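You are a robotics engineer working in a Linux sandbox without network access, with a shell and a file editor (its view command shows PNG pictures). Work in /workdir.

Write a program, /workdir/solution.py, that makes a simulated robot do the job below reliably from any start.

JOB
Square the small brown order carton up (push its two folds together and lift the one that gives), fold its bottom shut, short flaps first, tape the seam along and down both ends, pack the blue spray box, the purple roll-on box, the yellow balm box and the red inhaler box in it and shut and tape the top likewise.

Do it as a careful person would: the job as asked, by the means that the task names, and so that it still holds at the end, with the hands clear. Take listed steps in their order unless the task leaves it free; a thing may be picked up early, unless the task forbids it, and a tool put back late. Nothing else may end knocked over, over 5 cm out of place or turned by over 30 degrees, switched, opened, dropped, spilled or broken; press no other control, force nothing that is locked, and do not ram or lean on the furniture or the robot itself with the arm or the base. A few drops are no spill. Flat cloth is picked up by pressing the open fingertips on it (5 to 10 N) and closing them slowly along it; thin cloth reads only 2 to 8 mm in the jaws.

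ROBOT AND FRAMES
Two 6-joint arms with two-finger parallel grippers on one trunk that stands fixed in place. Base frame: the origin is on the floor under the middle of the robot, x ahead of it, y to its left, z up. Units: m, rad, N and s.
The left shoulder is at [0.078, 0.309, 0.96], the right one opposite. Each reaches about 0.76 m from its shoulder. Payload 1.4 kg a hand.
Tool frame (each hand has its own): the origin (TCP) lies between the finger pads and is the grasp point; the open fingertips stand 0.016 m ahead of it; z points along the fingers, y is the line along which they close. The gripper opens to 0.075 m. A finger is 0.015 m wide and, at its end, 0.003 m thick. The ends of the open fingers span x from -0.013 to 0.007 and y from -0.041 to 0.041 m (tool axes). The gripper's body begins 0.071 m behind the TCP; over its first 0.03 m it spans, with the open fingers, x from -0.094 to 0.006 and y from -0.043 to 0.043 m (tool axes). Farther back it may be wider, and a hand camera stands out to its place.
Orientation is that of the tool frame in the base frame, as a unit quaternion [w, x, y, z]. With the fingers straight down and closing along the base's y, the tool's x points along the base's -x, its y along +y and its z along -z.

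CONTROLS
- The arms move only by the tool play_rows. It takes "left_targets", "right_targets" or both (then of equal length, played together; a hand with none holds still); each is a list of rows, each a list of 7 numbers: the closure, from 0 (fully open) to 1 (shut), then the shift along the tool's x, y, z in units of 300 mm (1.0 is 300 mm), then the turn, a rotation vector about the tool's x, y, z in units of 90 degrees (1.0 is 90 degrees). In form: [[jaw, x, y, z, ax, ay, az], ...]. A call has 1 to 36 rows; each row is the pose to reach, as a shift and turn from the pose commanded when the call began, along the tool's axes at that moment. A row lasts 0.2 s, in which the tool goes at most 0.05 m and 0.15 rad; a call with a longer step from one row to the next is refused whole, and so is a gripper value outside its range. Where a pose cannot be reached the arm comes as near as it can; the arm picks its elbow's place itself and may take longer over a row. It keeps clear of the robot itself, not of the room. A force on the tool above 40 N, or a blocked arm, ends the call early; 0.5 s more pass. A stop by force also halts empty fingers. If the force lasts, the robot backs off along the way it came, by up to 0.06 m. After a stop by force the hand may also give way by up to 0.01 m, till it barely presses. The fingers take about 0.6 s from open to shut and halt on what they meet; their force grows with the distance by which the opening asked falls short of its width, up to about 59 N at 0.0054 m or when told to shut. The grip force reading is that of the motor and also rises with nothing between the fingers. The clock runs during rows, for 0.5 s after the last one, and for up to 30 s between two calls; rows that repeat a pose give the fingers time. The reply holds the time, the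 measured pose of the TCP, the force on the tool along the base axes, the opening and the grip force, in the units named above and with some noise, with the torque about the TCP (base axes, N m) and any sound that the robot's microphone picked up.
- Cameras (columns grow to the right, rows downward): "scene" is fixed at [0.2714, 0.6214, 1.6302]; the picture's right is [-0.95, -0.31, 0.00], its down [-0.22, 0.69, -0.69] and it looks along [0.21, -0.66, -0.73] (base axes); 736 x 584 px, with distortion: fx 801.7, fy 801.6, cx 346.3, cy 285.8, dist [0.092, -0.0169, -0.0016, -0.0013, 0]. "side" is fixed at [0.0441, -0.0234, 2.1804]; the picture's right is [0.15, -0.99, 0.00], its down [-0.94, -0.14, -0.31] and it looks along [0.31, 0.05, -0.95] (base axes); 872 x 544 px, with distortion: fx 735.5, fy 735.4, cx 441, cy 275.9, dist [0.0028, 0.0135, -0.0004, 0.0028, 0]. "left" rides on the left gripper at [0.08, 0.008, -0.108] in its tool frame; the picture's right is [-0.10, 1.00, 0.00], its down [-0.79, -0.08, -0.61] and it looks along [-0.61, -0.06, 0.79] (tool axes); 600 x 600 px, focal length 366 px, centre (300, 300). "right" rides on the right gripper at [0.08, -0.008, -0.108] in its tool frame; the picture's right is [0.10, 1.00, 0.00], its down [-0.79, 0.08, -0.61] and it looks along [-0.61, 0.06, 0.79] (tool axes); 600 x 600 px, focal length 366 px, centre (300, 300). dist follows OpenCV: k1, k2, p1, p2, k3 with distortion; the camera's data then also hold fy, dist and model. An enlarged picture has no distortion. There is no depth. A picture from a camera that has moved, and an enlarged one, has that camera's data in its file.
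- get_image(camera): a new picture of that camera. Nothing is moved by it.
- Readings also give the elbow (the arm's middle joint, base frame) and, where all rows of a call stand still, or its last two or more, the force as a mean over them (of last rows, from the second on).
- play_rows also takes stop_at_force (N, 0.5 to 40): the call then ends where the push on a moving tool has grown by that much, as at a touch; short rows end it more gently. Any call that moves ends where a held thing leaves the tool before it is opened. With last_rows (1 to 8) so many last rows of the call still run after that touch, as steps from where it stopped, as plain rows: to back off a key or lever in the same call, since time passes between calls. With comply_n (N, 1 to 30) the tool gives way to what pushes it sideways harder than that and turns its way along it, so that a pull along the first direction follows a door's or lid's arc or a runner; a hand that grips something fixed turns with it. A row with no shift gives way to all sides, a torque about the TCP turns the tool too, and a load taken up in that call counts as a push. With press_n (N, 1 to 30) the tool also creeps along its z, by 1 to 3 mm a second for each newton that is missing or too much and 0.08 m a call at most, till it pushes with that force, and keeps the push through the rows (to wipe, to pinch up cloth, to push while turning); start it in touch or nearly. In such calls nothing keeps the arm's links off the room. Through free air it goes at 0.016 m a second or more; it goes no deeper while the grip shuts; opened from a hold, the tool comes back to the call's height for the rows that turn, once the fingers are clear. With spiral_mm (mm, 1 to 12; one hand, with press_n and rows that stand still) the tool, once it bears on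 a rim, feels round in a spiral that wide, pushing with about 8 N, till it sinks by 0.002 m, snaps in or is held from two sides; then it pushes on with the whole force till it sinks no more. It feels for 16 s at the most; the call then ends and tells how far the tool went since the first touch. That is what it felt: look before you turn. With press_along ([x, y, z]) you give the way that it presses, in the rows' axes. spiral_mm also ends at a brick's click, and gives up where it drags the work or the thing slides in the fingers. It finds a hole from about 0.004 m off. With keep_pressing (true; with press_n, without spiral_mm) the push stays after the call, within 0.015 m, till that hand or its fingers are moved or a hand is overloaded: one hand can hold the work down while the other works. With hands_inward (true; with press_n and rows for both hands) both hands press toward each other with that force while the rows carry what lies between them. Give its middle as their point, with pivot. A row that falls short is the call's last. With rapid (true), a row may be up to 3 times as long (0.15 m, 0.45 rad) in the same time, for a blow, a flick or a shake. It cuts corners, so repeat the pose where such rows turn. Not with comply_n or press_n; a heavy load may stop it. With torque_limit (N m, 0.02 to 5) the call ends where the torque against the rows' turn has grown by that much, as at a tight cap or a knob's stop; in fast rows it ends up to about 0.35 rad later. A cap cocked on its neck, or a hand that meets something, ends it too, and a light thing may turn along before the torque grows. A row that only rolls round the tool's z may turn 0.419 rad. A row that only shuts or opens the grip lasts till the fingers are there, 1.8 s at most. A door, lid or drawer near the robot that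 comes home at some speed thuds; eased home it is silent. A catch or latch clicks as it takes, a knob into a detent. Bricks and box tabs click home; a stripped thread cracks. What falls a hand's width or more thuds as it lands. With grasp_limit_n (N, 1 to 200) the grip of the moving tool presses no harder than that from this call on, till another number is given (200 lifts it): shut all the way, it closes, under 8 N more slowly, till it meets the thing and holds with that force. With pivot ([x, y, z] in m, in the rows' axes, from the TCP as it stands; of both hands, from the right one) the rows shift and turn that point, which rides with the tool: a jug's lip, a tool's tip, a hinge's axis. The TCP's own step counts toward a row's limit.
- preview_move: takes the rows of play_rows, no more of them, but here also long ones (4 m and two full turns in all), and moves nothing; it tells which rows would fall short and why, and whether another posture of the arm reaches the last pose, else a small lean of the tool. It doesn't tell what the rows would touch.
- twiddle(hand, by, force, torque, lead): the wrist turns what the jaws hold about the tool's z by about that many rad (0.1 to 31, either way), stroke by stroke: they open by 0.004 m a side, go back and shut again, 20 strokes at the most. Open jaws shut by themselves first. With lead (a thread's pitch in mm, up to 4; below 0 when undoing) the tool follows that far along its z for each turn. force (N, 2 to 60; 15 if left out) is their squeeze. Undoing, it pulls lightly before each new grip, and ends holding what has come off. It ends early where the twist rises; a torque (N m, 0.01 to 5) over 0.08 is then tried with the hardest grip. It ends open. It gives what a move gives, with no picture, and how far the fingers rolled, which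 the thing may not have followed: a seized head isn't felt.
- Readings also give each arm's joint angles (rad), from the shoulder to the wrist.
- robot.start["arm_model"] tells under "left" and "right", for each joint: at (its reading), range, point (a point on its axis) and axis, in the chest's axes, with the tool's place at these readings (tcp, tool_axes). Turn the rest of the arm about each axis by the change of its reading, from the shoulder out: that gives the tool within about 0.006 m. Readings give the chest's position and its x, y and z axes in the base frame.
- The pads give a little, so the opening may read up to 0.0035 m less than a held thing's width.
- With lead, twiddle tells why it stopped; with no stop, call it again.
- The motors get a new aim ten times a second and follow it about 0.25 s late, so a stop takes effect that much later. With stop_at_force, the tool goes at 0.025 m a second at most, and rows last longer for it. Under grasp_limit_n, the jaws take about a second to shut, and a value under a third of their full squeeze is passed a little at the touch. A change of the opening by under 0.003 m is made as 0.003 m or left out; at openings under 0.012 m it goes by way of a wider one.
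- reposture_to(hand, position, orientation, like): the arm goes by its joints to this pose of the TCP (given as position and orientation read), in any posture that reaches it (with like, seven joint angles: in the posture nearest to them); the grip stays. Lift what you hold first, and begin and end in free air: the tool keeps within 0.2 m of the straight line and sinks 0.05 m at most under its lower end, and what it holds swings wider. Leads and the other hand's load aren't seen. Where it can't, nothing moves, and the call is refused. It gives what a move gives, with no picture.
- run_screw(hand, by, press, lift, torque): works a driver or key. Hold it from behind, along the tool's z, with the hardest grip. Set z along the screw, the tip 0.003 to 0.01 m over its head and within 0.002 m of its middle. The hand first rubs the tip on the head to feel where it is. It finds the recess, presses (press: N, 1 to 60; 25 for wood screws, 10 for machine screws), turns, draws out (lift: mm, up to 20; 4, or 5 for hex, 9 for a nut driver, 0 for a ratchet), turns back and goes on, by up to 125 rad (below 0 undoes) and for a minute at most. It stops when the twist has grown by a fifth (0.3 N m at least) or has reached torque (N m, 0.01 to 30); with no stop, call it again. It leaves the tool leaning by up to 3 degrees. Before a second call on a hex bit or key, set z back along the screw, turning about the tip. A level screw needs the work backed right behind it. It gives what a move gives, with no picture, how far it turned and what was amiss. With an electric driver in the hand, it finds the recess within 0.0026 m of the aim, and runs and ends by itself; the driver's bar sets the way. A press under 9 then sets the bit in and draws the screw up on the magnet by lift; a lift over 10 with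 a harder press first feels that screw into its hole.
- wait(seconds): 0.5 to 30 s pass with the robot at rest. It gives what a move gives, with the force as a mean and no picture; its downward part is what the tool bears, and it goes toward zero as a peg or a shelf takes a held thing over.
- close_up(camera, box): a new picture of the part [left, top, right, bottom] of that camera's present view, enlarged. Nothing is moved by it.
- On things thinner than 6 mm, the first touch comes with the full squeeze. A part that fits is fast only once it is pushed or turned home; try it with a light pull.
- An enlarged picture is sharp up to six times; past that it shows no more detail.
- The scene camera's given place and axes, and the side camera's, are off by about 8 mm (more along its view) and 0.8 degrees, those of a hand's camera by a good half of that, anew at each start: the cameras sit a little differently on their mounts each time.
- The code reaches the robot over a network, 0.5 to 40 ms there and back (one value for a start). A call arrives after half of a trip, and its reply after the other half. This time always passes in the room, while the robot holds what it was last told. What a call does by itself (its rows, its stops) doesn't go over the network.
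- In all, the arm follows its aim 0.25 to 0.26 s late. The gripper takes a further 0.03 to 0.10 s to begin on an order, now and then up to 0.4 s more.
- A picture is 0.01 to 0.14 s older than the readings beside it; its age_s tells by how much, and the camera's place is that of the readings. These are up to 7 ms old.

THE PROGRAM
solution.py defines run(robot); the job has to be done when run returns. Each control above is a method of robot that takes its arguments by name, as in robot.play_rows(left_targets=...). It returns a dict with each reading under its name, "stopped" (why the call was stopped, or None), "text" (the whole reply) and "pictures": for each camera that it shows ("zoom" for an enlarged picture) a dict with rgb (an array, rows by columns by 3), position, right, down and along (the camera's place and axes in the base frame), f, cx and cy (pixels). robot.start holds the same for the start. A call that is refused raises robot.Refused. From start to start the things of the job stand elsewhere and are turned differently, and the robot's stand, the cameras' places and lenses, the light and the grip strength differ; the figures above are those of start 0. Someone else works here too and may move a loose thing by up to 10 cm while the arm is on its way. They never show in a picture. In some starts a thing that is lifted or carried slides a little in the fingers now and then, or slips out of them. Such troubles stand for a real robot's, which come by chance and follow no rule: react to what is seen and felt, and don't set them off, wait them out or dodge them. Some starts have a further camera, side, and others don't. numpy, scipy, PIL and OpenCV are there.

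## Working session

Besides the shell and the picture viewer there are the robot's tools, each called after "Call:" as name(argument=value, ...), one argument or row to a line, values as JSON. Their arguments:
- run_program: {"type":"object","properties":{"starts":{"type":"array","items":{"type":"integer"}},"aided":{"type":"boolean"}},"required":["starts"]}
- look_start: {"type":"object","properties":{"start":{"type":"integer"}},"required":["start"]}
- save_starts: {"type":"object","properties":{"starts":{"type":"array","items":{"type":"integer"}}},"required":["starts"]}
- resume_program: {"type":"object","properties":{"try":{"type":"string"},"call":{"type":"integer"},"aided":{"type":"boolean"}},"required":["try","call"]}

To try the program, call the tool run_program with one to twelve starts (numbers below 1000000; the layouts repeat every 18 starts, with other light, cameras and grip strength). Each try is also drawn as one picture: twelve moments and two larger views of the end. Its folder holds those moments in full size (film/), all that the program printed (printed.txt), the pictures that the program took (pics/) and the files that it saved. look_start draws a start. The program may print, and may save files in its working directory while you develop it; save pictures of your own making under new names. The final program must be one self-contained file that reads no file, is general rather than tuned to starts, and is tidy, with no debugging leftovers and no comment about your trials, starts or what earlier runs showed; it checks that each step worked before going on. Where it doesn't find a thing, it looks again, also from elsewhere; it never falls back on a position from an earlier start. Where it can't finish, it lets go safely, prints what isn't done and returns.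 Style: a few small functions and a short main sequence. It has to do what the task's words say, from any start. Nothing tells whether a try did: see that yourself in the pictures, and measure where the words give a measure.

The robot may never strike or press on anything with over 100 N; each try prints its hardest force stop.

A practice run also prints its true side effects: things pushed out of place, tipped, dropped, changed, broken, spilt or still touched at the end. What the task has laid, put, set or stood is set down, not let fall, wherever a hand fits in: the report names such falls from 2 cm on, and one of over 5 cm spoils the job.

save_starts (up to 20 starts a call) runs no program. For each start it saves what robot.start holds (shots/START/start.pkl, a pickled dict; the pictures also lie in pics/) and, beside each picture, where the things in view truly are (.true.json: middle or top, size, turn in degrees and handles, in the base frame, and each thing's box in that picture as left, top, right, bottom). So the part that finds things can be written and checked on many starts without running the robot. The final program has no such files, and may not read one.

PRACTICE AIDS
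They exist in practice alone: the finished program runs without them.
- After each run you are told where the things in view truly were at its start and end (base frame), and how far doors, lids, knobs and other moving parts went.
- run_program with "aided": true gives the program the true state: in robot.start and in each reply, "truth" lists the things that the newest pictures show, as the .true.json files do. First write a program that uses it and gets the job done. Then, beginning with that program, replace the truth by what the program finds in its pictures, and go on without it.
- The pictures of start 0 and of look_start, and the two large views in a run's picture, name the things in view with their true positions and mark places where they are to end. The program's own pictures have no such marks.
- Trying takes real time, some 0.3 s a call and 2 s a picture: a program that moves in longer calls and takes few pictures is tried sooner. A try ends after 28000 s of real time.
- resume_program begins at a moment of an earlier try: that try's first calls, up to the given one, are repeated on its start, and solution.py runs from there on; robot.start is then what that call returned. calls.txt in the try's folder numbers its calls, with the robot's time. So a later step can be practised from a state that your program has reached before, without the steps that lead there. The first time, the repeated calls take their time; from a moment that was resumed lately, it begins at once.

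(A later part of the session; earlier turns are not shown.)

```bash
cd /workdir; cat src/p1*.py src/p2*.py
```

```text
"""Erects an order carton, tapes its bottom, packs four boxes and tapes its top.

Lengths are in metres, forces in newtons, joint angles in radians and all other angles in
degrees. A pose is a 4 x 4 matrix in the base frame. A shape is a set of blocks, given as
(poses, half sizes).
"""
import functools
import itertools

import cv2
import numpy as np
from scipy.linalg import block_diag
from scipy.spatial.transform import Rotation

X, Y, Z = np.eye(3)
TABLE = 0.74


class Trouble(Exception):
    """A step did not work."""


def check(condition, complaint):
    if not condition:
        raise Trouble(complaint)


# ---------------------------------------------------------------------------- geometry

def unit(v):
    return np.asarray(v, float) / np.linalg.norm(v)


def wrap(angle, period=360):
    return (angle + period / 2) % period - period / 2


def way(heading):
    return np.stack([np.cos(np.radians(heading)), np.sin(np.radians(heading)), 0 * heading], -1)


def heading_of(v):
    return np.degrees(np.arctan2(v[1], v[0]))


def rotation(vector):
    return cv2.Rodrigues(np.asarray(vector, float))[0]


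def rotation_vector(R):
    return Rotation.from_matrix(R[:3, :3]).as_rotvec()


def turn(axis, angle):
    return rotation(unit(axis) * np.radians(angle))


def pose(position, R=np.eye(3)):
    T = np.eye(4)
    T[:3, :3], T[:3, 3] = R, position
    return T


def inverse(T):
    return pose(-T[:3, :3].T @ T[:3, 3], T[:3, :3].T)


def at(T, points):
    return np.asarray(points, float) @ T[:3, :3].T + T[:3, 3]


def shifted(T, shift):
    return pose(T[:3, 3] + shift, T[:3, :3])


def turned(T, axis, angle, about):
    R = turn(axis, angle)
    return pose(about + R @ (T[:3, 3] - about), R @ T[:3, :3])


def nudged(T, x):
    """T shifted by x[:3] and turned by the rotation vector x[3:], in the outer frame's axes."""
    return pose(T[:3, 3] + x[:3], rotation(x[3:6]) @ T[:3, :3])


def difference(A, B):
    """The nudge that leads from A to B."""
    return np.r_[B[:3, 3] - A[:3, 3], rotation_vector(B[:3, :3] @ A[:3, :3].T)]


def steps_between(A, B, length, angle):
    d = difference(A, B)
    return max(np.linalg.norm(d[:3]) / length, np.degrees(np.linalg.norm(d[3:])) / angle)


def line(A, B, count):
    d = difference(A, B)
    return [nudged(A, d * (k + 1) / count) for k in range(count)]


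def pointing(z, y):
    """The rotation whose z axis is z and whose y axis is nearest to y."""
    z = unit(z)
    y = unit(y - z * (y @ z))
    return np.column_stack([np.cross(y, z), y, z])


def facing(heading, pitch, roll=0):
    """A tool that points along heading, pitch below level, with its camera underneath."""
    return turn(Z, heading) @ turn(Y, 90 + pitch) @ turn(Z, roll)


def blocks(*parts):
    """A shape from (pose, size) pairs."""
    return np.array([T for T, _ in parts]), np.array([size for _, size in parts], float) / 2


def moved(shape, T):
    return T @ shape[0], shape[1]


def joined(shapes):
    return tuple(np.concatenate(part) for part in zip(*shapes))


def within(shape, points):
    """Points in the frame of each block."""
    offsets = np.asarray(points)[..., None, :] - shape[0][:, :3, 3]
    return sum(offsets[..., k, None] * shape[0][:, k, :3] for k in range(3))


def gap_to_shape(balls, shape):
    beyond = np.abs(within(shape, balls[..., :3])) - shape[1]
    distance = np.linalg.norm(np.maximum(beyond, 0), axis=-1) + np.minimum(beyond.max(-1), 0)
    return (distance.min(-1) - balls[..., 3]).min(-1)


def gap_to_balls(balls, others):
    a, b = balls[..., :3], others[..., :3]
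    squares = (a * a).sum(-1)[..., None] + (b * b).sum(-1)[..., None, :] - 2 * a @ b.swapaxes(-1, -2)
    return (np.sqrt(np.maximum(squares, 0)) - balls[..., 3:] - others[..., None, :, 3]).min((-1, -2))


def chain(first, last, count):
    """A row of balls, each as x, y, z, radius."""
    return np.linspace(first, last, count)


# ---------------------------------------------------------------------------- the arms

JOINT_LOW = np.array([-2.583, -1.536, 0.035, -1.536, 0.035, -2.059])
JOINT_HIGH = np.array([3.019, 2.059, 3.054, 1.536, 3.106, 2.059])
STIFFNESS = np.array([80, 80, 80, 10, 10, 10])
FRICTION = np.array([0.006, 0.020, 0.017, 0.013, 0.013, 0.013])    # angle by which a joint trails
DROOP = np.array([0, 0.002, 0.004, 0, 0, 0])
BACKLASH = np.radians([0.09, 0.09, 0.03, 0.17, 0.22, 0.25])
JOINT_NOISE = np.radians([0.1, 0.12, 0.12, 0.2, 0.2, 0.2])
CAMERAS = ('left', 'right', 'scene', 'side')
# how far off may be each arm's joints, foot and camera mount, and then each fixed camera
ERROR_SPREAD = np.r_[np.tile([8, 14, 8, 35, 20, 45, 8, 3, 4, 12, 12, 1, 5, 5, 5, 7, 7, 7], 2),
                     np.tile([9, 9, 9, 14, 14, 14], 2)] / 1000
UPPER_ARM, FOREARM, WRIST = 0.264, np.array([0.245, 0, 0.06]), 0.0741
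FLANGE_TO_TOOL = pose([0.1662, 0, -0.044], turn(Y, 90))
OPEN = 0.075
TIP = 0.016 * Z
TRUNK = blocks((pose([0.02, 0, 0.82]), (0.3, 0.92, 0.11)), (pose([-0.03, 0, 1.3]), (0.08, 0.08, 1)),
               (pose([0.06, 0.3, 0.92]), (0.11, 0.11, 0.11)),
               (pose([0.06, -0.3, 0.92]), (0.11, 0.11, 0.11)))
LINK_BALLS = (chain([0, 0, 0.12, 0.042], [0, 0, UPPER_ARM, 0.042], 4),
              chain([0.03, 0, 0.05, 0.04], [0.23, 0, 0.06, 0.034], 7),
              np.array([[0, 0, 0, 0.04], [0.05, 0, 0.03, 0.04], [0.074, 0, 0.07, 0.038]]),
              chain([-0.015, 0, 0, 0.038], [0.015, 0, 0, 0.038], 2))


def hand_balls(opening):
    balls = [chain([-0.044, 0, -0.11, 0.035], [-0.044, 0, -0.14, 0.035], 2),
             chain([0, 0, -0.112, 0.015], [0.06, 0, -0.112, 0.013], 4), [[0.082, 0, -0.112, 0.02]]]
    for side in (-1, 1):
        near, far = side * (opening / 2 + 0.002), side * (opening / 2 + 0.012)
        balls += [chain([0, near, 0.012, 0.005], [-0.006, far, -0.055, 0.013], 6),
                  chain([-0.016, near, -0.003, 0.006], [-0.082, far, -0.06, 0.013], 5),
                  chain([-0.075, side * 0.028, -0.086, 0.021], [-0.012, side * 0.028, -0.086, 0.021], 3)]
    return np.concatenate(balls)


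def tip_at(point, R, offset=TIP):
    """The tool pose that puts the fingertips, or another point of the tool, at point."""
    return pose(point - R @ offset, R)


def hinge(axis, angle, offset):
    T = np.zeros(np.shape(angle) + (4, 4))
    i, j = (axis + 1) % 3, (axis + 2) % 3
    T[..., axis, axis] = T[..., 3, 3] = 1
    T[..., i, i] = T[..., j, j] = np.cos(angle)
    T[..., j, i], T[..., i, j] = np.sin(angle), -np.sin(angle)
    T[..., :3, 3] = offset
    return T


class Arm:
    """An arm's geometry, calibration and present orders. Joints and poses are the true ones."""

    def __init__(self, bot, name):
        self.bot, self.name = bot, name
        self.side = 1 if name == 'right' else -1
        self.shoulder = np.array([0.06, -0.3 * self.side, 0.96])
        self.opening, self.cargo, self.offsets = OPEN, np.zeros((0, 4)), np.zeros(6)
        self.weight = self.push = (np.zeros(3), TIP)
        self.restart()
        self.lens = inverse(self.command) @ View(bot.readings['pictures'][name]).stated
        self.calibrate(np.zeros(18))

    def calibrate(self, errors):
        """Errors of the six joints, of the arm's foot and of the camera's mount."""
        self.aim, self.offsets = self.aim + errors[:6] - self.offsets, errors[:6]
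        self.foot, self.mount = self.fixtures(errors)

    def fixtures(self, errors):
        return nudged(pose(self.shoulder), errors[6:12]) @ pose(-self.shoulder), nudged(self.lens, errors[12:])

    def restart(self):
        """Takes the place where the arm is as the one it was told."""
        position, (w, x, y, z) = self.reading('position'), self.reading('orientation')
        self.command = pose(position, Rotation.from_quat([x, y, z, w]).as_matrix())
        self.lead, self.trim = np.zeros(6), np.zeros(6)
        self.aim = self.joints

    def reading(self, what):
        return np.array(self.bot.readings[self.name + '_' + what])

    @property
    def encoders(self):
        return np.delete(self.reading('joint angles'), 2) - BACKLASH * self.lead / FRICTION

    @property
    def joints(self):
        return self.encoders + self.offsets

    @property
    def place(self):
        return self.tool(self.joints)

    @property
    def goal(self):
        return self.tool(self.aim)

    def links(self, q):
        q = np.moveaxis(np.asarray(q), -1, 0)
        upper = hinge(2, self.side * q[0], self.shoulder) @ hinge(1, q[1], 0.02 * X)
        fore = upper @ hinge(1, q[2] - np.pi / 2, UPPER_ARM * Z)
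        wrist = fore @ hinge(1, q[3], FOREARM)
        flange = wrist @ hinge(2, self.side * (np.pi / 2 - q[4]), WRIST * X)
        return upper, fore, wrist, flange, flange @ hinge(0, self.side * q[5], 0) @ FLANGE_TO_TOOL

    def tool(self, q):
        return self.foot @ self.links(q)[-1]

    def solve(self, T):
        """The joints for one pose or many, and how far they are from their limits."""
        F = inverse(self.foot) @ np.asarray(T) @ inverse(FLANGE_TO_TOOL)
        x, y, z = np.moveaxis(F[..., :3, 3] - self.shoulder, -1, 0)
        azimuth = np.arctan2(y, x)
        M = hinge(2, -azimuth, 0) @ F
        pitch, roll = np.arctan2(-M[..., 2, 0], M[..., 0, 0]), np.arctan2(-M[..., 1, 2], M[..., 1, 1])
        out, up = np.hypot(x, y) - 0.02 - WRIST * np.cos(pitch), z + WRIST * np.sin(pitch)
        a, b, span = UPPER_ARM, np.linalg.norm(FOREARM), np.hypot(out, up)
        bend = np.arccos(np.clip((span ** 2 - a * a - b * b) / (2 * a * b), -1, 1))
        lift = np.arctan2(out, up) - np.arctan2(b * np.sin(bend), a + b * np.cos(bend))
        elbow = bend + np.arctan2(FOREARM[2], FOREARM[0])
        q = np.stack([self.side * azimuth, lift, elbow, wrap(pitch - lift - elbow + np.pi / 2, 2 * np.pi),
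                      np.pi / 2 - self.side * np.arcsin(np.clip(M[..., 1, 0], -1, 1)), self.side * roll], -1)
        room = np.minimum(q - self.offsets - JOINT_LOW, JOINT_HIGH - q + self.offsets).min(-1)
        return q, np.minimum(room, (a + b - span - 0.003) * 10)

    def jacobian(self, q):
        T = self.tool(q + np.r_[np.zeros((1, 6)), 1e-5 * np.eye(6)])
        spin = T[1:, :3, :3] @ T[0, :3, :3].T
        return np.c_[T[1:, :3, 3] - T[0, :3, 3], spin[:, [2, 0, 1], [1, 2, 0]]].T / 1e-5

    def balls(self, q, opening=None):
        hand = np.r_[hand_balls(self.opening if opening is None else opening), self.cargo]
        parts = [np.concatenate([local[:, :3] @ F[..., :3, :3].swapaxes(-1, -2) + F[..., None, :3, 3],
                                 np.broadcast_to(local[:, 3:], F.shape[:-2] + (len(local), 1))], -1)
                 for local, F in zip(LINK_BALLS + (hand,), self.foot @ np.array(self.links(q)))]
        return np.concatenate(parts, -2)

    def clearance(self, q, ignore=(), opening=None, alone=False, touch=None):
        """The gap to the nearest thing not named in ignore; the fingers' ends may meet the shape touch."""
        balls = self.balls(q, opening)
        shapes = [shape for name, shape in self.bot.obstacles.items() if name not in ignore]
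        gap = gap_to_shape(balls, joined(shapes + [TRUNK]))
        upper_arm = np.stack([balls[..., 0, :] + k * (balls[..., 1, :] - balls[..., 0, :]) for k in range(-2, 3)], -2)
        gap = np.minimum(gap, gap_to_balls(balls[..., 16:, :], upper_arm) - 0.025)
        if touch is not None:
            gap = np.minimum(gap, gap_to_shape(balls[..., balls.reshape(-1, *balls.shape[-2:])[0, :, 3] > 0.009, :], touch))
        other = self.bot.left if self.side > 0 else self.bot.right
        return gap if alone else np.minimum(gap, gap_to_balls(balls, other.balls(other.aim)))

    def rate(self, options, alone=True, **how):
        """For each series of poses its least gap, or a tenth of its joints' room; 0.02 is plenty."""
        q, room = self.solve(options)
        scores = np.minimum(room.min(1) / 10, 0.02)
        good = np.flatnonzero(scores > 0)
        for part in np.array_split(good, len(good) // 100 + 1) if len(good) else ():
            scores[part] = np.minimum(scores[part], self.clearance(q[part], alone=alone, **how).min(1))
        return scores

    def choose(self, options, costs=0, **how):
        """The series of poses that has enough room and costs least."""
        options = np.array(options)
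        scores = self.rate(options, **how)
        best = (np.minimum(scores, 0.012) - costs - (scores < 0)).argmax()
        check(scores[best] >= 0, 'the %s arm has no room for its work' % self.name)
        return options[best]

    def raised(self, T, height):
        """T lifted, and leaned outward as far as the wrist needs it."""
        T = shifted(T, height * Z)
        axis = np.cross(T[:3, 3] - self.shoulder, Z)
        options = np.array([turned(T, axis, angle, T[:3, 3]) for angle in range(0, 45, 2)])
        return options[np.minimum(self.solve(options)[1], 0.06).argmax()]

    def order(self, q):
        """The pose to command for the joints q, with friction and loads allowed for."""
        self.lead = np.clip(self.lead + 4 * (q - self.aim), -FRICTION, FRICTION)
        self.aim, R = q, self.tool(q)[:3, :3]
        wrench = sum(np.r_[force, np.cross(R @ point, force)] for force, point in (self.weight, self.push))
        told = (q - self.offsets + self.lead * (1 + BACKLASH / FRICTION) - DROOP + self.trim
                + self.jacobian(q).T @ wrench / STIFFNESS)
        told[2] = max(told[2], 0.32)
        return self.links(np.clip(told, JOINT_LOW + 0.005, JOINT_HIGH - 0.005))[-1]

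    def correct(self, ignore=()):
        """Adds what the arm is short of its goal to its orders, except along the given ways."""
        J = self.jacobian(self.aim)
        miss = J @ (self.aim - self.joints)
        for direction in ignore:
            miss[:3] -= (miss[:3] @ direction) * direction
        short = np.linalg.solve(J, miss)
        short[np.abs(short) < 0.002] = 0
        back = short * self.lead < 0
        self.trim += np.where(back, 0.4, 0.8) * short
        self.trim *= min(1, 0.05 / max(np.linalg.norm(J[:3] @ self.trim), 1e-9))
        self.lead = np.where(back, np.sign(short) * FRICTION * 0.8, self.lead)
        return np.linalg.norm(miss[:3])

    def move(self, *poses, **how):
        self.bot.move({self: poses}, **how)

    def move_by(self, shift, **how):
        self.move(shifted(self.goal, shift), **how)

    def settle(self, **how):
        self.bot.settle(self, **how)

    def press(self, force, *poses, point=TIP, **how):
        """Builds up a push on point of the tool, while it goes through the poses."""
        self.bot.move({self: poses}, pushes={self: (force, point)}, **how)

    def set_jaws(self, opening, **how):
        self.opening = opening
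        self.bot.send({self: [self.command]}, **how)

    def travel(self, T, opening=None, ignore=()):
        """Goes to T by a way round all known things."""
        goal, room = self.solve(T)
        check(room > -0.01, 'the %s arm cannot reach a pose' % self.name)
        self.opening = self.opening if opening is None else opening
        self.trim, self.push = np.zeros(6), (np.zeros(3), TIP)
        orders = []
        for q in route(lambda q: self.clearance(q, ignore), self.aim, goal):
            count = int(np.abs(q - self.aim).max() / 0.1) + 1
            orders += [self.order(step) for step in np.linspace(self.aim, q, count + 1)[1:]]
        self.bot.send({self: orders})


def route(clearance, start, goal, margin=0.025):
    """Waypoints in joint space from start to goal, by way of up to two random postures."""
    ends = np.array([start, goal])
    tight = clearance(ends) - 0.003

    def free(a, b):
        q = np.linspace(a, b, int(np.abs(b - a).max() / 0.04) + 2)
        needed = (tight + 0.06 * np.abs(q[:, None] - ends).max(-1)).min(-1)
        return (clearance(q) > np.minimum(needed, margin)).all()

    def length(*path):
        return np.linalg.norm(np.diff([start, *path, goal], axis=0) * [2, 2, 2, 1, 1, 0.5], axis=1).sum()

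    if free(start, goal):
        return [goal]
    random = np.random.default_rng(0)
    for spread in (0.15, 0.25, 0.35, 0.5, 0.5, 0.7):
        vias = start + random.uniform(-0.2, 1.2, (80, 1)).clip(0, 1) * (goal - start)
        vias = np.clip(vias + random.normal(0, spread, vias.shape), JOINT_LOW + 0.15, JOINT_HIGH - 0.15)
        vias = sorted(vias[(clearance(vias) > margin) & (vias[:, 2] > 0.5)], key=length)
        firsts, lasts = [], []
        for q in vias:
            ways = free(start, q), free(q, goal)
            if all(ways):
                return [q, goal]
            firsts += [q] * int(ways[0])
            lasts += [q] * int(ways[1])
        for a, b in sorted(itertools.product(firsts, lasts), key=lambda pair: length(*pair))[:60]:
            if free(a, b):
                return [a, b, goal]
    raise Trouble('there is no free way for an arm')


class Bot:
    """Both arms, the cameras and what is known of the things around."""

    def __init__(self, robot):
        self.robot, self.readings = robot, robot.start
        self.arms = self.left, self.right = Arm(self, 'left'), Arm(self, 'right')
        self.obstacles, self.places, self.heard = {}, {}, []
        self.errors, self.root = np.zeros(len(ERROR_SPREAD)), np.diag(ERROR_SPREAD)
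        self.fixed = {name: View(picture, name) for name, picture in robot.start['pictures'].items()
                      if name in CAMERAS[2:]}
        self.tints, self.flat = {}, {}

    def send(self, orders, **options):
        """Plays commanded poses, given as equally long lists by arm."""
        paths = {arm: [arm.command] for arm in orders}
        for poses in zip(*orders.values()):
            count = int(max(steps_between(paths[arm][-1], T, 0.048, 8.3) for arm, T in zip(orders, poses))) + 1
            for arm, T in zip(orders, poses):
                paths[arm] += line(paths[arm][-1], T, count)
        for first in range(1, len(next(iter(paths.values()))), 36):
            rows = {}
            for arm, path in paths.items():
                local = inverse(arm.command) @ np.array(path[first:first + 36])
                rows[arm.name + '_targets'] = [
                    [1 - arm.opening / OPEN] + (T[:3, 3] / 0.3).tolist()
                    + (rotation_vector(T) / (np.pi / 2)).tolist() for T in local]
                arm.command = path[first:first + 36][-1]
            self.take(self.robot.play_rows(**rows, **options), orders)

    def take(self, reply, arms=()):
        self.readings = reply
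        self.heard += [text for text in reply['text'].splitlines() if text.startswith('heard')]
        if reply['stopped'] or 'out of reach' in reply['text']:
            for arm in arms:
                arm.push = (np.zeros(3), TIP)
                arm.restart()
            raise Trouble('a move ended early: %s' % (reply['stopped'] or 'out of reach'))

    def wait(self, seconds):
        self.take(self.robot.wait(seconds=seconds))

    def move(self, paths, step=0.025, angle=6, pushes=None, opening=None):
        """Moves hands together in straight lines through their poses; pushes grow on the way."""
        legs = max(1, *map(len, paths.values()))
        stops = {arm: ([arm.goal, *poses] + [(arm.goal, *poses)[-1]] * legs)[:legs + 1]
                 for arm, poses in paths.items()}
        counts = [int(max(steps_between(T[k], T[k + 1], step, angle) for T in stops.values())) + (3 if pushes else 1)
                  for k in range(legs)]
        plans = {arm: arm.solve(sum((line(T[k], T[k + 1], counts[k]) for k in range(legs)), []))
                 for arm, T in stops.items()}
        for arm, (_, room) in plans.items():
            check(room.min() > -0.04, 'the %s arm cannot follow a path' % arm.name)
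        orders = {}
        for arm, (joints, _) in plans.items():
            force, point = (pushes or {}).get(arm, arm.push)
            arm.opening = arm.opening if opening is None else opening
            orders[arm] = []
            for q, present in zip(joints, np.linspace(arm.push[0], force, len(joints) + 1)[1:]):
                arm.push = (present, point)
                orders[arm].append(arm.order(q))
        self.send(orders)

    def settle(self, *arms, ignore=(), rounds=3, tolerance=0.0015):
        for _ in range(rounds):
            before = [(arm.lead, arm.trim.copy()) for arm in arms]
            if max([arm.correct(ignore) for arm in arms]) < tolerance:
                for arm, (lead, trim) in zip(arms, before):
                    arm.lead, arm.trim = lead, trim
                return
            self.send({arm: [arm.order(arm.aim)] for arm in arms})

    def eye(self, view, errors):
        """Where the camera of a view was, given the errors of arms and cameras."""
        k = CAMERAS.index(view.camera)
        if view.camera in self.fixed:
            whole = self.fixed[view.camera].stated
            return nudged(whole, errors[24 + 6 * k:][:6]) @ inverse(whole) @ view.stated
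        arm, own = self.arms[k], errors[18 * k:][:18]
        foot, mount = arm.fixtures(own)
        return foot @ arm.links(view.encoders + own[:6])[-1] @ mount

    def learn(self, shift, covariance):
        """Improves the calibration; both are given in units of its present doubt."""
        self.errors = self.errors + self.root @ shift
        self.root = self.root @ np.linalg.cholesky(covariance)
        for k, arm in enumerate(self.arms):
            arm.calibrate(self.errors[18 * k:][:18])
        for view in self.fixed.values():
            view.place = self.eye(view, self.errors)

    def view(self, picture, camera):
        view, k = View(picture, camera, self.tints.get(camera, 1)), CAMERAS.index(camera)
        view.encoders = self.arms[k].encoders if k < 2 else None
        view.place = self.eye(view, self.errors)
        view.rates = np.column_stack([difference(view.place, self.eye(view, self.errors + step)) / 1e-5
                                      for step in 1e-5 * np.eye(len(self.errors))])
        shake = view.rates[:, 18 * k:][:, :6] * JOINT_NOISE if k < 2 else np.zeros((6, 6))
        view.noise = np.linalg.cholesky(shake @ shake.T + 0.0004 ** 2 * np.eye(6))
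        balls = np.concatenate([arm.balls(arm.joints)[:-len(arm.cargo) or None] for arm in self.arms])
        view.blockers = np.c_[at(inverse(view.place), balls[:, :3]), balls[:, 3]]
        return view

    def look(self, arm):
        return self.view(self.robot.get_image(camera=arm.name)['pictures'][arm.name], arm.name)

    def look_fixed(self, target=None, radius=0.2):
        """Views of the fixed cameras, enlarged around target if there is one."""
        views = []
        for name, whole in self.fixed.items():
            if target is None:
                picture = self.robot.get_image(camera=name)['pictures'][name]
            else:
                size = np.array(whole.rgb.shape[1::-1])
                reach = radius * whole.focus[0] / np.linalg.norm(whole.place[:3, 3] - target)
                half = size / 2 * np.clip(2 * reach / size[1], 1 / 6, 0.99)
                middle = np.clip(whole.project(target), half, size - half)
                box = np.r_[middle - half, middle + half].astype(int).tolist()
                picture = self.robot.close_up(camera=name, box=box)['pictures']['zoom']
            views.append(self.view(picture, name))
        return views
```

```bash
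cd /workdir; cat src/p3*.py
```

```text
# ---------------------------------------------------------------------------- seeing

# hue, half width of hue, least and most saturation, least brightness
COLOURS = {'brown': (32, 11, 0.24, 0.68, 0.12), 'orange': (31, 10, 0.53, 2, 0.2),
           'green': (140, 45, 0.13, 0.5, 0.1), 'white': (0, 200, -1, 0.17, 0.55),
           'blue': (217, 18, 0.3, 2, 0.15), 'purple': (272, 22, 0.25, 2, 0.12),
           'yellow': (53, 9, 0.42, 2, 0.2), 'red': (3, 13, 0.42, 2, 0.15), 'dark': (0, 200, -1, 0.2, -1)}


def ramp(value, low, high):
    return np.clip((value - low) / (high - low), 0, 1)


class View:
    """A picture, the true place of its camera and the balls of the arms that hide things in it."""

    def __init__(self, picture, camera=None, tint=1):
        axes = np.column_stack([picture['right'], picture['down'], picture['along']])
        self.place = self.stated = pose(picture['position'], Rotation.from_matrix(axes).as_matrix())
        self.focus = np.array([picture['f'], picture.get('fy', picture['f'])])
        self.centre = np.array([picture['cx'], picture['cy']]) - 0.5
        self.distortion = picture.get('dist', np.zeros(5))
        self.rgb = cv2.GaussianBlur((picture['rgb'] / tint).astype(np.float32), (0, 0), 0.7)
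        self.camera, self.masks = camera, {}

    def project(self, points, place=None):
        """Pixels of points; those that the camera cannot see land far outside the picture."""
        local = at(inverse(self.place if place is None else place), points)
        x, y = np.moveaxis(local[..., :2] / np.maximum(local[..., 2:], 1e-3), -1, 0)
        r = x * x + y * y
        k1, k2, p1, p2, k3 = self.distortion
        gain = np.where(r < 1.5, 1 + r * (k1 + r * (k2 + r * k3)), 10)
        return np.stack([x * gain + 2 * p1 * x * y + p2 * (r + 2 * x * x),
                         y * gain + 2 * p2 * x * y + p1 * (r + 2 * y * y)], -1) * self.focus + self.centre

    def shows(self, points, border=5):
        pixels, (rows, columns) = self.project(points), self.rgb.shape[:2]
        last_row = 0.72 * rows if self.camera in CAMERAS[:2] else rows
        inside = ((pixels > border) & (pixels < np.array([columns, last_row]) - border)).all(-1)
        local = at(inverse(self.place), points)
        distance = np.linalg.norm(local, axis=-1, keepdims=True)
        centres, radii = self.blockers[:, :3], self.blockers[:, 3]
        along = local / distance @ centres.T
        hidden = ((centres ** 2).sum(1) - along ** 2 < radii ** 2) & (along > 0.05) & (along < distance)
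        return inside & (local[..., 2] > 0.03) & ~hidden.any(-1)

    def mask(self, *colours):
        """How much each pixel has one of the colours, from 0 to 1."""
        if colours not in self.masks:
            hue, saturation, value = cv2.split(cv2.cvtColor(self.rgb / 255, cv2.COLOR_RGB2HSV))
            self.masks[colours] = np.max([
                ramp(np.abs(wrap(hue - middle)), width + 2, width - 2) * ramp(value, dim - 0.03, dim + 0.03)
                * ramp(saturation, low - 0.03, low + 0.03) * ramp(saturation, high + 0.03, high - 0.03)
                * (value < 0.3 if name == 'dark' else 1)
                for name in colours for middle, width, low, high, dim in [COLOURS[name]]], 0).astype(np.float32)
        return self.masks[colours]

    def sample(self, image, pixels):
        grid = pixels.reshape(len(pixels), -1, 2).astype(np.float32)
        found = cv2.remap(image, grid[..., 0], grid[..., 1], cv2.INTER_LINEAR, borderMode=cv2.BORDER_REPLICATE)
        return found.reshape(pixels.shape[:-1] + image.shape[2:])

    def share(self, points, *colours):
        """The mean of a mask over those points that are in view, and how many they are."""
        points = points[self.shows(points)]
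        return (self.sample(self.mask(*colours), self.project(points)).mean() if len(points) else 0), len(points)


def edge_points(halves, spacing):
    """Points along the edges of blocks: the block, the place in it and the edge's axis."""
    found = []
    for k, half in enumerate(halves):
        for axis, signs in itertools.product(range(3), itertools.product((-1, 1), repeat=2)):
            count = int(2 * half[axis] / spacing)
            if count > 1:
                points = np.tile(np.insert(signs, axis, 0) * half, (count, 1))
                points[:, axis] = np.linspace(-1, 1, count) * (half[axis] - spacing * 0.7)
                found.append(np.c_[np.full(count, k), points, np.full(count, axis)])
    found = np.concatenate(found)
    return found[:, 0].astype(int), found[:, 1:4], found[:, 4].astype(int)


def on_blocks(shape, block, local):
    return shape[0][block, :3, 3] + np.einsum('nij,nj->ni', shape[0][block, :3, :3], local)


def first_hit(shape, origin, rays):
    """Where each ray first meets the shape, in lengths of the ray; infinite where it misses."""
    start = within(shape, origin)
    along = within(shape, origin + rays) - start + 1e-12
    a, b = (-shape[1] - start) / along, (shape[1] - start) / along
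    near, far = np.minimum(a, b).max(-1), np.maximum(a, b).min(-1)
    return np.where((near < far) & (far > 0), near, np.inf).min(-1)


def outline(shape, view, place, others=None, spacing=0.006):
    """Points on a shape's silhouette: block, place in it, pixel and outward normal in the picture."""
    block, local, axis = edge_points(shape[1], spacing)
    points, eye = on_blocks(shape, block, local), place[:3, 3]
    keep = view.shows(at(view.place @ inverse(place), points))
    block, local, axis, points = block[keep], local[keep], axis[keep], points[keep]
    rays = points - eye
    normals = np.cross(shape[0][block, :3, axis], rays)
    normals /= np.linalg.norm(normals, axis=1, keepdims=True) + 1e-12
    normals *= np.sign(((points - shape[0][block, :3, 3]) * normals).sum(1, keepdims=True))
    pixel = np.linalg.norm(rays, axis=1, keepdims=True) / view.focus[0]
    keep = np.isinf(first_hit(shape, eye, rays + 0.0002 * normals))
    keep &= np.isinf(first_hit(shape, eye, rays + 3 * pixel * normals))
    if others is not None:
        keep &= first_hit(others, eye, rays) > 1
    outward = normals[keep] @ place[:3, :2]
    outward /= np.linalg.norm(outward, axis=1, keepdims=True) + 1e-12
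    return block[keep], local[keep], view.project(points[keep], place), outward


def seek_edges(view, pixels, outward, reach, colours, close):
    """How far out from each pixel the colours end, to a fraction of a pixel; NaN where they do not.

    If the pixels are close to the edge already, the place where the table begins counts too.
    """
    if not len(pixels):
        return np.zeros(0)
    span = np.arange(-reach - 4, reach + 4.1, 0.5)
    grid = pixels[:, None] + span[:, None] * outward[:, None]
    inner, rows = np.arange(8, len(span) - 8), np.arange(len(pixels))
    sums = np.cumsum([view.sample(view.mask(*colours), grid), -0.9 * close * view.sample(view.mask('green'), grid)], -1)
    drop = ((2 * sums[..., inner] - sums[..., inner - 7] - sums[..., inner + 7]) / 7).max(0)
    best = (drop * (1 - 0.4 * np.abs(span[inner]) / reach)).argmax(1)
    window = view.sample(view.rgb, grid[rows[:, None], inner[best][:, None] + np.arange(-7, 8)])
    inside, outside = window[:, :3].mean(1), window[:, -3:].mean(1)
    contrast = inside - outside - 0.8 * (inside - outside).mean(1, keepdims=True)
    blend = np.einsum('nkc,nc->nk', window - outside[:, None], contrast)
    blend /= ((inside - outside) * contrast).sum(1, keepdims=True) + 1e-6
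    gripper = (outside.max(1) < 75) & (np.ptp(outside, axis=1) < 0.17 * outside.max(1) + 3)
    offset = span[inner[best]] - 3.75 + np.clip(blend, -0.1, 1.1).sum(1) / 2
    return np.where((drop[rows, best] > 0.5) & ~gripper, offset, np.nan)


class Fit:
    """Fits a model, which gives a shape for its parameters, to silhouettes in views.

    The parameters stay within about spread of guess. The calibration may change too, within its
    doubt and toward pull, and each view by its own noise. Afterwards quality is the share of the
    silhouette that lies on an edge, and support the number of such points.
    """

    def __init__(self, bot, model, guess, spread, views, colours, reach=0.02, others=None, pull=0):
        self.bot, self.model, self.views, self.guess = bot, model, views, np.array(guess, float)
        self.spread, self.shared = np.array(spread), slice(len(guess), len(guess) + len(bot.errors))
        prior = np.zeros(self.shared.stop + 6 * len(views))
        x, prior[self.shared], self.links = prior.copy(), pull, []
        for k, view in enumerate(views):
            view.place = bot.eye(view, bot.errors)
            own = view.noise @ np.eye(6, 6 * len(views), 6 * k)
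            self.links.append(block_diag(np.diag(self.spread), np.c_[view.rates @ bot.root, own]))
        for width in [reach * 0.6 ** k for k in range(12) if reach * 0.6 ** k > 0.003] + [0.002, 0.002]:
            self.match(x, width, colours, others)
            for _ in range(3):
                normal, slope = self.equations(x)
                x = x - np.linalg.solve(normal + np.eye(len(x)), slope + x - prior)
        self.x, self.places = self.unpack(x)
        self.shift, self.covariance = x[self.shared], np.linalg.inv(normal + np.eye(len(x)))
        apart = np.delete(np.delete(normal + np.eye(len(x)), self.shared, 0), self.shared, 1)
        self.doubt = np.sqrt(np.diag(np.linalg.inv(apart)))[:len(guess)] * self.spread
        self.support = sum(self.hits)
        self.quality = self.support / max(sum(self.totals), 1)

    def teach(self):
        self.bot.learn(self.shift, self.covariance[self.shared, self.shared])

    def unpack(self, x):
        return (self.guess + self.spread * x[:len(self.guess)],
                [nudged(view.place, link[-6:] @ x) for view, link in zip(self.views, self.links)])

    def match(self, x, width, colours, others):
        parameters, places = self.unpack(x)
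        shape, self.edges, self.totals = self.model(parameters), [], []
        for view, place in zip(self.views, places):
            block, local, pixels, outward = outline(shape, view, place, others)
            distance = np.linalg.norm(place[:3, 3] - shape[0][:, :3, 3].mean(0))
            reach = int(np.clip(width * view.focus[0] / distance, 3, 70))
            offset = seek_edges(view, pixels, outward, reach, colours, width < 0.005)
            ok = ~np.isnan(offset)
            self.edges.append((block[ok], local[ok], (pixels + offset[:, None] * outward)[ok], outward[ok] * 2 / reach))
            self.totals.append(len(ok))

    def misses(self, k, shape, place):
        block, local, pixels, outward = self.edges[k]
        return ((self.views[k].project(on_blocks(shape, block, local), place) - pixels) * outward).sum(1)

    def equations(self, x):
        parameters, places = self.unpack(x)
        shape, normal, slope, self.hits = self.model(parameters), 0, 0, []
        shapes = [self.model(parameters + step) for step in 1e-5 * np.eye(len(parameters))]
        for k, (place, link) in enumerate(zip(places, self.links)):
            misses = self.misses(k, shape, place)
            changed = [self.misses(k, other, place) for other in shapes]
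            changed += [self.misses(k, shape, nudged(place, step)) for step in 1e-5 * np.eye(6)]
            J = (changed - misses) / 1e-5
            weighted = J / (1 + 4 * misses ** 2)
            normal, slope = normal + link.T @ (weighted @ J.T) @ link, slope + link.T @ (weighted @ misses)
            self.hits.append(int((np.abs(misses) < 1).sum()))
        return normal, slope


class Map:
    """A grid over the workplace, on which views are laid together."""

    CELL = 0.005

    def __init__(self, middle=(0.42, -0.1), radius=(0.52, 0.85)):
        x, y = (np.arange(m - r, m + r, self.CELL) for m, r in zip(middle, radius))
        self.points = np.stack(np.meshgrid(x, y, [0.0], indexing='ij'), -1)[:, :, 0]

    def colour(self, views, colours, heights):
        """The mean of a mask over all views and heights that see each cell; 0 where none does."""
        total = seen = 0
        for view, height in itertools.product(views, heights):
            points = self.points + (TABLE + height) * Z
            shown = view.shows(points[::2, ::2]).repeat(2, 0).repeat(2, 1)[:len(points), :points.shape[1]]
            total = total + shown * view.sample(view.mask(*colours), view.project(points))
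            seen = seen + shown
        return total / (seen + 0.3)

    def cover(self, values, size, heading):
        """The mean of values over a rectangle, for each place of its middle."""
        count = int(np.hypot(*size[:2]) / 2 / self.CELL) + 1
        cells = (np.indices((2 * count + 1,) * 2).transpose(1, 2, 0) - count) * self.CELL
        beyond = np.abs(cells @ turn(Z, heading)[:2, :2]) - np.array(size[:2]) / 2
        kernel = ramp(beyond.max(-1), self.CELL / 2, -self.CELL / 2)
        return cv2.filter2D(values.astype(np.float32), -1, kernel / kernel.sum(), borderType=cv2.BORDER_CONSTANT)

    def search(self, values, size, headings=range(-90, 90, 6)):
        """The rectangle that covers the highest values: their mean and its x, y and heading."""
        scores = np.array([self.cover(values, size, heading) for heading in headings])
        k, i, j = np.unravel_index(scores.argmax(), scores.shape)
        return scores[k, i, j], np.r_[self.points[i, j, :2], headings[k]]


def locate(views, colours, size, grid=None, headings=range(-90, 90, 6)):
    """Roughly where a block of this colour and size stands on the table."""
    grid = grid or Map()
    heights = size[2] * (np.array([0.2, 0.5, 0.9]) if size[2] > 0.02 else np.ones(1))
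    values = grid.colour(views, colours, heights) - grid.colour(views, ('green',), heights)
    return grid.search(values, size, headings)
```

```bash
cd /workdir; cat src/p4*.py
```

```text
# ---------------------------------------------------------------------------- the things

LONG, WIDE, CARD, FLAP, SLOT = 0.2, 0.15, 0.0035, 0.076, 0.003
LONG_WALL, SHORT_WALL = 0.106, 0.098
FLAT_CARTON = (LONG + WIDE, LONG_WALL + 2 * FLAP, 0.009)
CARD_COLOUR = np.array([1.23, 1.03, 0.74])
BOX = np.array([0.128, 0.035, 0.082])
BOXES = ('blue', 'purple', 'yellow', 'red')
LEAFLET, LEAFLET_LEAN = (0.193, 0.42, 0.267), 30
ROLL, ROLLER = np.array([0.037, 0.0085, 0]), np.array([0.1415, -0.0505, 0])
HANDLE = np.array([-0.0885, -0.017, -0.002])
GUN_LEVEL = 0.029
FINGERTIPS = np.array([[0.0067, -0.039, 0.0127], [0.0067, 0.039, 0.0127]])


def on_table(spot, height=0):
    """The pose for x, y and heading."""
    return pose([spot[0], spot[1], TABLE + height], turn(Z, spot[2]))


def spot_of(T):
    return np.r_[T[:2, 3], heading_of(T[:3, 0])]


def carton_shape(T, fold=90, upper=(0, 0, 0, 0), lower=(0, 0, 0, 0)):
    """Walls and flaps round T's z axis, in the order -y, +x, +y, -x; the long walls lie along x."""
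    sides, parts = (LONG * X, WIDE * way(fold)), []
    for k, sign in enumerate((1, 1, -1, -1)):
        width, height = (WIDE, SHORT_WALL) if k % 2 else (LONG, LONG_WALL)
        along = sign * sides[k % 2] / width
        out = np.array([along[1], -along[0], 0])
        middle = sides[1 - k % 2] * (sign if k % 2 else -sign) / 2 + out * CARD / 2
        parts.append((pose(middle, np.column_stack([along, Z, out])), (width, height, CARD)))
        for end, angle in ((1, np.radians(upper[k])), (-1, np.radians(lower[k]))):
            free, face = end * Z * np.cos(angle) - out * np.sin(angle), end * out * np.cos(angle) + Z * np.sin(angle)
            parts.append((pose(middle + (end * Z * height + free * FLAP) / 2, np.column_stack([along, free, face])),
                          (width - 2 * SLOT, FLAP, CARD)))
    return moved(blocks(*parts), T)


def lying_pose(spot, fold):
    """The carton on its front wall, with its bottom flaps to the right of the heading."""
    return on_table(spot, CARD + WIDE * way(fold)[1] / 2) @ pose(0, turn(X, 90))


def lying_carton(spot, fold=2):
    return carton_shape(lying_pose(spot, fold), fold)


def box_size(flat):
    return BOX[[0, 2, 1]] if flat else BOX


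def box_shape(spot, flat):
    return block_on_table(spot, box_size(flat))


def leaflet_shape(spot):
    depth, width, height = LEAFLET
    slope = turn(Y, LEAFLET_LEAN - 90)
    length = height / slope[2, 0]
    return blocks((on_table(spot) @ pose(-depth / 2 * X, slope) @ pose(length / 2 * X), (length, width, 0.002)))


def block_on_table(spot, size):
    return blocks((on_table(spot, size[2] / 2), size))


def gun_shape(T):
    """The tape roll and the handle."""
    roll = [(pose(ROLL, turn(Z, angle)), (0.1075, 0.0142, 0.05)) for angle in range(0, 180, 15)]
    return moved(blocks(*roll, (pose(HANDLE), (0.13, 0.021, 0.033))), T)


def gun_bulk(T):
    return moved(blocks((pose(ROLL), (0.11, 0.11, 0.058)), (pose(HANDLE), (0.13, 0.025, 0.036)),
                        (pose([0.12, -0.035, 0]), (0.07, 0.06, 0.058))), T)


# ---------------------------------------------------------------------------- getting bearings

def rest_pose(arm):
    return pose([0.18, -0.55 * arm.side, 1.05], facing(-65 * arm.side, 72))


def rest(*arms):
    for arm in arms:
        arm.travel(rest_pose(arm))


def viewpoints(arm, target, distances=(0.25, 0.4), slopes=(35, 85), margin=0.04):
    """Free postures from which the hand's camera sees target above the fingers."""
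    random, count = np.random.default_rng(int(arm.bot.readings['t'])), 8000
    angles = random.uniform([0, 90 + slopes[0], 0], [360, 90 + slopes[1], 360], (count, 3))
    cameras = np.tile(np.eye(4), (count, 1, 1))
    cameras[:, :3, :3] = Rotation.from_euler('ZYZ', angles, degrees=True).as_matrix()
    cameras[:, :3, 3] = target - cameras[:, :3, 2] * random.uniform(*distances, (count, 1))
    off_centre = hinge(0, random.uniform(-0.35, -0.15, count), 0) @ hinge(1, random.uniform(-0.2, 0.2, count), 0)
    q, room = arm.solve(cameras @ off_centre @ inverse(arm.mount))
    q = q[room > 0.1][:400]
    return q[arm.clearance(q) > margin] if len(q) else q


def many_viewpoints(arm, target, count):
    """Varied postures to see target from, as near and steep as the arm's reach allows."""
    for farthest, flattest in ((0.42, 35), (0.52, 28), (0.62, 22)):
        postures = viewpoints(arm, target, (0.27, farthest), (flattest, 85))
        if len(postures) > 100:
            break
    check(len(postures) > count, 'the %s arm has no place to look from' % arm.name)
    return varied(postures, arm.aim, count)


def look_at(arm, target, unlike=None, **limits):
    """Takes a picture of target from the nearest good posture, on another side than unlike."""
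    postures = viewpoints(arm, target, **limits)
    check(len(postures), 'the %s arm has no place to look from' % arm.name)
    cost = np.linalg.norm((postures - arm.aim) * [2, 2, 2, 1, 1, 0.7], axis=1)
    if unlike is not None:
        eyes = (arm.tool(postures) @ arm.mount)[:, :3, 3]
        cost -= 15 * np.linalg.norm(eyes - unlike.place[:3, 3], axis=1).clip(0, 0.2)
    arm.travel(arm.tool(postures[cost.argmin()]))
    return arm.bot.look(arm)


def varied(postures, start, count):
    """Some postures that differ much from each other, in an order that is quick to go through."""
    chosen, tour = [postures[np.abs(postures - start).max(1).argmin()]], [start]
    while len(chosen) < count:
        nearest = np.linalg.norm((postures[:, None] - chosen) * [2, 1.5, 1.5, 1, 1, 0.7], axis=2).min(1)
        chosen.append(postures[nearest.argmax()])
    while chosen:
        tour.append(chosen.pop(np.abs(np.array(chosen) - tour[-1]).max(1).argmin()))
    return tour[1:]


def balance_colours(bot, view, spot):
    """Learns a camera's colour cast from the card."""
    patch = np.random.default_rng(0).uniform(-0.1, 0.1, (200, 3)) * [1, 1, 0]
    points = at(on_table(spot, 0.009), patch)
    if view.shows(points).sum() > 20:
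        tint = np.median(view.sample(view.rgb, view.project(points[view.shows(points)])), axis=0) / CARD_COLOUR
        bot.tints[view.camera] = np.clip(bot.tints.get(view.camera, 1) * tint / tint.mean(), 0.85, 1.15)


def fingertip_pixels(arm, views):
    """Where the open fingers end in a hand's pictures: they are what stays dark in all of them."""
    brightest, pixels = np.max([view.rgb.max(-1) for view in views], 0), []
    for column, row in views[0].project(FINGERTIPS, arm.lens).round().astype(int) - 50:
        window = brightest[row:row + 100, column:column + 100]
        light = np.median(window[:20])
        dark = cv2.morphologyEx(ramp(window, 0.7 * light, 0.55 * light), cv2.MORPH_OPEN, np.ones((3, 3)))
        widths = dark.sum(1)
        top = np.argmax(widths > 3)
        check(top > 0, 'the fingertips are not clearly seen')
        pixels.append((column + np.average(np.arange(100), weights=dark[top:top + 4].sum(0)),
                       row + top - (widths[top] - 3) / (widths[top] - widths[top - 1])))
    return np.array(pixels)


def fingertip_equations(bot, arm, views):
    """What the fingertips in a hand's pictures tell of the errors, linearised."""
    def pixels(errors):
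        return views[0].project(FINGERTIPS, arm.fixtures(errors[18 * bot.arms.index(arm):][:18])[1]).ravel() / 1.5

    rates = np.column_stack([pixels(bot.errors + step) - pixels(bot.errors) for step in 1e-5 * np.eye(48)]) / 1e-5
    return rates, fingertip_pixels(arm, views).ravel() / 1.5 - pixels(bot.errors) + rates @ bot.errors


def find_flat_carton(bot, views):
    score, spot = locate(views, ('brown',), FLAT_CARTON)
    check(score > 0.4, 'the flat carton is not in sight')
    spot[2] = wrap(spot[2] + 90, 180) - 90
    return Fit(bot, lying_carton, spot, [0.02, 0.02, 5], views, ('brown',), 0.03).x


def put_flat_carton(bot, spot):
    bot.places['carton'], bot.obstacles['carton'] = spot, block_on_table(spot, FLAT_CARTON)


def sight(bot, view, shape, reach):
    """Whether a view shows the shape well; the calibration learns from it if so."""
    fit = Fit(bot, lambda _: shape, [], [], [view], ('brown',), reach)
    if fit.quality > 0.5 and fit.support > 60:
        fit.teach()
        return True


def settle_calibration(bot, spot, views, equations):
    """Weighs all views of the carton and the fingertips together; gives the carton's spot."""
    rates, seen = (np.concatenate(part) for part in zip(*equations))
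    covariance = np.linalg.inv(rates.T @ rates + np.diag(ERROR_SPREAD ** -2))
    bot.root = np.linalg.cholesky(covariance)
    pull = np.linalg.solve(bot.root, covariance @ rates.T @ seen - bot.errors)
    fit = Fit(bot, lying_carton, spot, [0.03, 0.03, 5], views, ('brown',), 0.008, pull=pull)
    check(np.mean(np.array(fit.hits) < 0.4 * np.array(fit.totals)) < 0.2, 'the views of the carton do not agree')
    fit.teach()
    return fit.x


def calibrate(bot):
    """Looks at the flat carton from many postures to learn the errors of arms and cameras."""
    bot.obstacles = {'unknown': blocks((pose([0.5, 0, TABLE]), (1, 2, 0.2)), (pose([0.8, 0, 1]), (0.45, 2, 0.6)))}
    bot.errors, bot.root = 0 * bot.errors, np.diag(ERROR_SPREAD)
    bot.learn(0 * bot.errors, np.eye(len(bot.errors)))
    rest(*bot.arms)
    spot = find_flat_carton(bot, bot.look_fixed())
    middle, shape, equations = np.r_[spot[:2], TABLE], lying_carton(spot), []
    views = [view for view in bot.look_fixed(middle, 0.25) if sight(bot, view, shape, 0.035)]
    for arm in bot.arms:
        own = []
        for q in many_viewpoints(arm, middle, 8):
            arm.travel(arm.tool(q), OPEN)
            view = bot.look(arm)
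            own += [view] if sight(bot, view, shape, 0.025 if len(own) > 1 else 0.07) else []
        check(len(own) > 4, 'the %s camera saw too little of the carton' % arm.name)
        equations.append(fingertip_equations(bot, arm, own))
        views += own
        rest(arm)
    put_flat_carton(bot, settle_calibration(bot, spot, views, equations))
    for view in {view.camera: view for view in views}.values():
        balance_colours(bot, view, bot.places['carton'])


def find_table(bot, views):
    """The table's frame has its origin in the middle of the front edge and x pointing inward."""
    grid = Map()
    green = cv2.morphologyEx(np.uint8(grid.colour(views, ('green',), [0]) > 0.45), cv2.MORPH_OPEN, np.ones((5, 5)))
    _, labels, stats, _ = cv2.connectedComponentsWithStats(green)
    cells = grid.points[(stats[labels, cv2.CC_STAT_AREA] > 400) & (green > 0)][:, :2]
    check(len(cells) > 2000, 'the table is not in sight')
    middle, size, angle = cv2.minAreaRect(np.float32(cells * 1000))
    heading, size = wrap(angle + 90 * (size[0] > size[1]), 180), np.sort(size) / 1000 + grid.CELL
    centre = on_table([middle[0] / 1000, middle[1] / 1000, heading])
    bot.table, bot.table_size = centre @ pose(-size[0] / 2 * X), size
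    bot.obstacles['table'] = blocks((centre @ pose(-0.1 * Z), (size[0] + 0.01, 2.5, 0.2)))
    inside = (np.abs(at(inverse(centre), grid.points)[..., :2]) < size / 2).all(-1)
    card = grid.colour(views, ('white',), [0]) - 3 * grid.colour(views, ('green',), [0])
    _, spot = grid.search(card * inside, LEAFLET, [heading])
    bot.places['leaflet'] = Fit(bot, leaflet_shape, spot, [0.02, 0.02, 3], views, ('white',), 0.03).x
    bot.obstacles['leaflet'] = joined([leaflet_shape(bot.places['leaflet']),
                                       block_on_table(bot.places['leaflet'], LEAFLET[:2] + (0.02,))])
    bot.obstacles['wall'] = blocks((bot.table @ pose((size[0] + 0.1) * X), (0.2, 2.5, 2)))


def others_than(bot, *names):
    return joined([shape for name, shape in bot.obstacles.items() if name not in names + ('table', 'wall', 'unknown')])


def find_gun(bot, views, near=None):
    grid = Map() if near is None else Map(near[:2], (0.3, 0.3))
    roll = grid.cover(grid.colour(views, ('orange', 'red'), [0.01, 0.03, 0.05]), (0.09, 0.09), 0)
    roll = np.minimum(roll, 3 * grid.cover(grid.colour(views, ('orange',), [0.01, 0.03, 0.05]), (0.09, 0.09), 0))
    check(roll.max() > 0.35, 'the tape gun is not in sight')
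    middle = grid.points.reshape(-1, 3)[roll.argmax()]
    spots = [np.r_[(middle - turn(Z, heading) @ ROLL)[:2], heading] for heading in range(-180, 180, 4)]
    handle = HANDLE + np.linspace(-0.06, 0.06, 13)[:, None] * X
    spot = max(spots, key=lambda s: sum(np.prod(view.share(at(on_table(s, GUN_LEVEL), handle), 'red')) for view in views))
    fit = Fit(bot, lambda s: gun_shape(on_table(s, GUN_LEVEL)), spot, [0.02, 0.02, 10], views, ('orange', 'red'), 0.015)
    check(fit.support > 30, 'the tape gun is not clearly seen')
    bot.places['gun'], bot.obstacles['gun'] = fit.x, gun_bulk(on_table(fit.x, GUN_LEVEL))
    return fit


def box_candidates(bot, colour, views):
    """Rough spots where the views show a box of this colour on the table, standing or flat."""
    grid = Map()
    x, y, _ = np.moveaxis(at(inverse(bot.table), grid.points), -1, 0)
    allowed = (x > -0.04) & (x < bot.table_size[0]) & (np.abs(y) < bot.table_size[1] / 2 + 0.04)
    allowed &= gap_to_shape(np.insert(grid.points + (TABLE + GUN_LEVEL) * Z, 3, 0, -1)[:, :, None], bot.obstacles['gun']) > 0.01
    for flat in (False, True):
        size = box_size(flat)
        heights = size[2] * np.array([0.2, 0.5, 0.9])
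        values = (grid.colour(views, (colour,), heights) - grid.colour(views, ('green',), heights)) * allowed
        score, spot = grid.search(values, size)
        if score > 0.15:
            yield spot, flat


def fit_box(bot, colour, spot, flat, views, reach):
    return Fit(bot, lambda s: box_shape(s, flat), spot, [reach, reach, 800 * reach], views, (colour, 'white'), reach,
               others_than(bot, colour))


def accept_box(bot, colour, fit, flat, least):
    if fit.quality > least and fit.support > 40 and (fit.doubt < [0.003, 0.003, 2]).all():
        put_box(bot, colour, fit.x, flat)
        if fit.quality > 0.6:
            fit.teach()
        return True


def find_box(bot, colour, views):
    """Whether the views show the box clearly anywhere on the table."""
    fits = [(fit_box(bot, colour, spot, flat, views, 0.018), flat) for spot, flat in box_candidates(bot, colour, views)]
    return fits and accept_box(bot, colour, *max(fits, key=lambda found: found[0].quality), 0.45)


def put_box(bot, colour, spot, flat):
    bot.places[colour], bot.flat[colour], bot.obstacles[colour] = spot, flat, box_shape(spot, flat)


def look_round(bot, target, slopes):
    """Two close views of target by the nearer arm, which keeps above all boxes, and the fixed views."""
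    arm, known = min(bot.arms, key=lambda a: np.linalg.norm(a.shoulder - target)), dict(bot.obstacles)
    bot.obstacles.setdefault('unknown', blocks((bot.table, (2, 2, 0.18))))
    try:
        views = [look_at(arm, target, distances=(0.25, 0.45), slopes=slopes)]
        views.append(look_at(arm, target, views[0], distances=(0.25, 0.45), slopes=slopes))
        rest(*bot.arms)
    finally:
        bot.obstacles = known
    return views + bot.look_fixed()


def search_box(bot, colour, views):
    """Finds a box in the views, or else in new ones."""
    for slopes in ((45, 85), (30, 60), (65, 88), None):
        if find_box(bot, colour, views):
            return
        check(slopes, 'the %s box is not to be found' % colour)
        spots = [spot for spot, _ in box_candidates(bot, colour, views)] + [bot.places.get(colour, [0.45, 0.1])]
        views = look_round(bot, np.r_[spots[0][:2], TABLE + 0.03], slopes)


def track_box(bot, colour, *arms):
    """Looks at a box where it should be, and farther afield if it is not there."""
    spot, flat = bot.places[colour], bot.flat[colour]
    views = [bot.look(arm) for arm in arms] + bot.look_fixed(on_table(spot, 0.03)[:3, 3])
    if not accept_box(bot, colour, fit_box(bot, colour, spot, flat, views, 0.012), flat, 0.55):
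        search_box(bot, colour, views)


def survey(bot):
    """Finds the table, the leaflet, the tape gun and the boxes."""
    carton, views = on_table(bot.places['carton']), bot.look_fixed()
    for arm in bot.arms:
        target = np.r_[0.9 * bot.places['carton'][0], carton[1, 3] - 0.33 * arm.side, TABLE]
        for q in varied(viewpoints(arm, target, (0.33, 0.45), (45, 85)), arm.aim, 3 - arm.side):
            arm.travel(arm.tool(q))
            views.append(bot.look(arm))
        rest(arm)
    find_table(bot, views)
    find_gun(bot, views)
    for colour in [colour for colour in BOXES if not find_box(bot, colour, views)]:
        search_box(bot, colour, views)
    del bot.obstacles['unknown']
```

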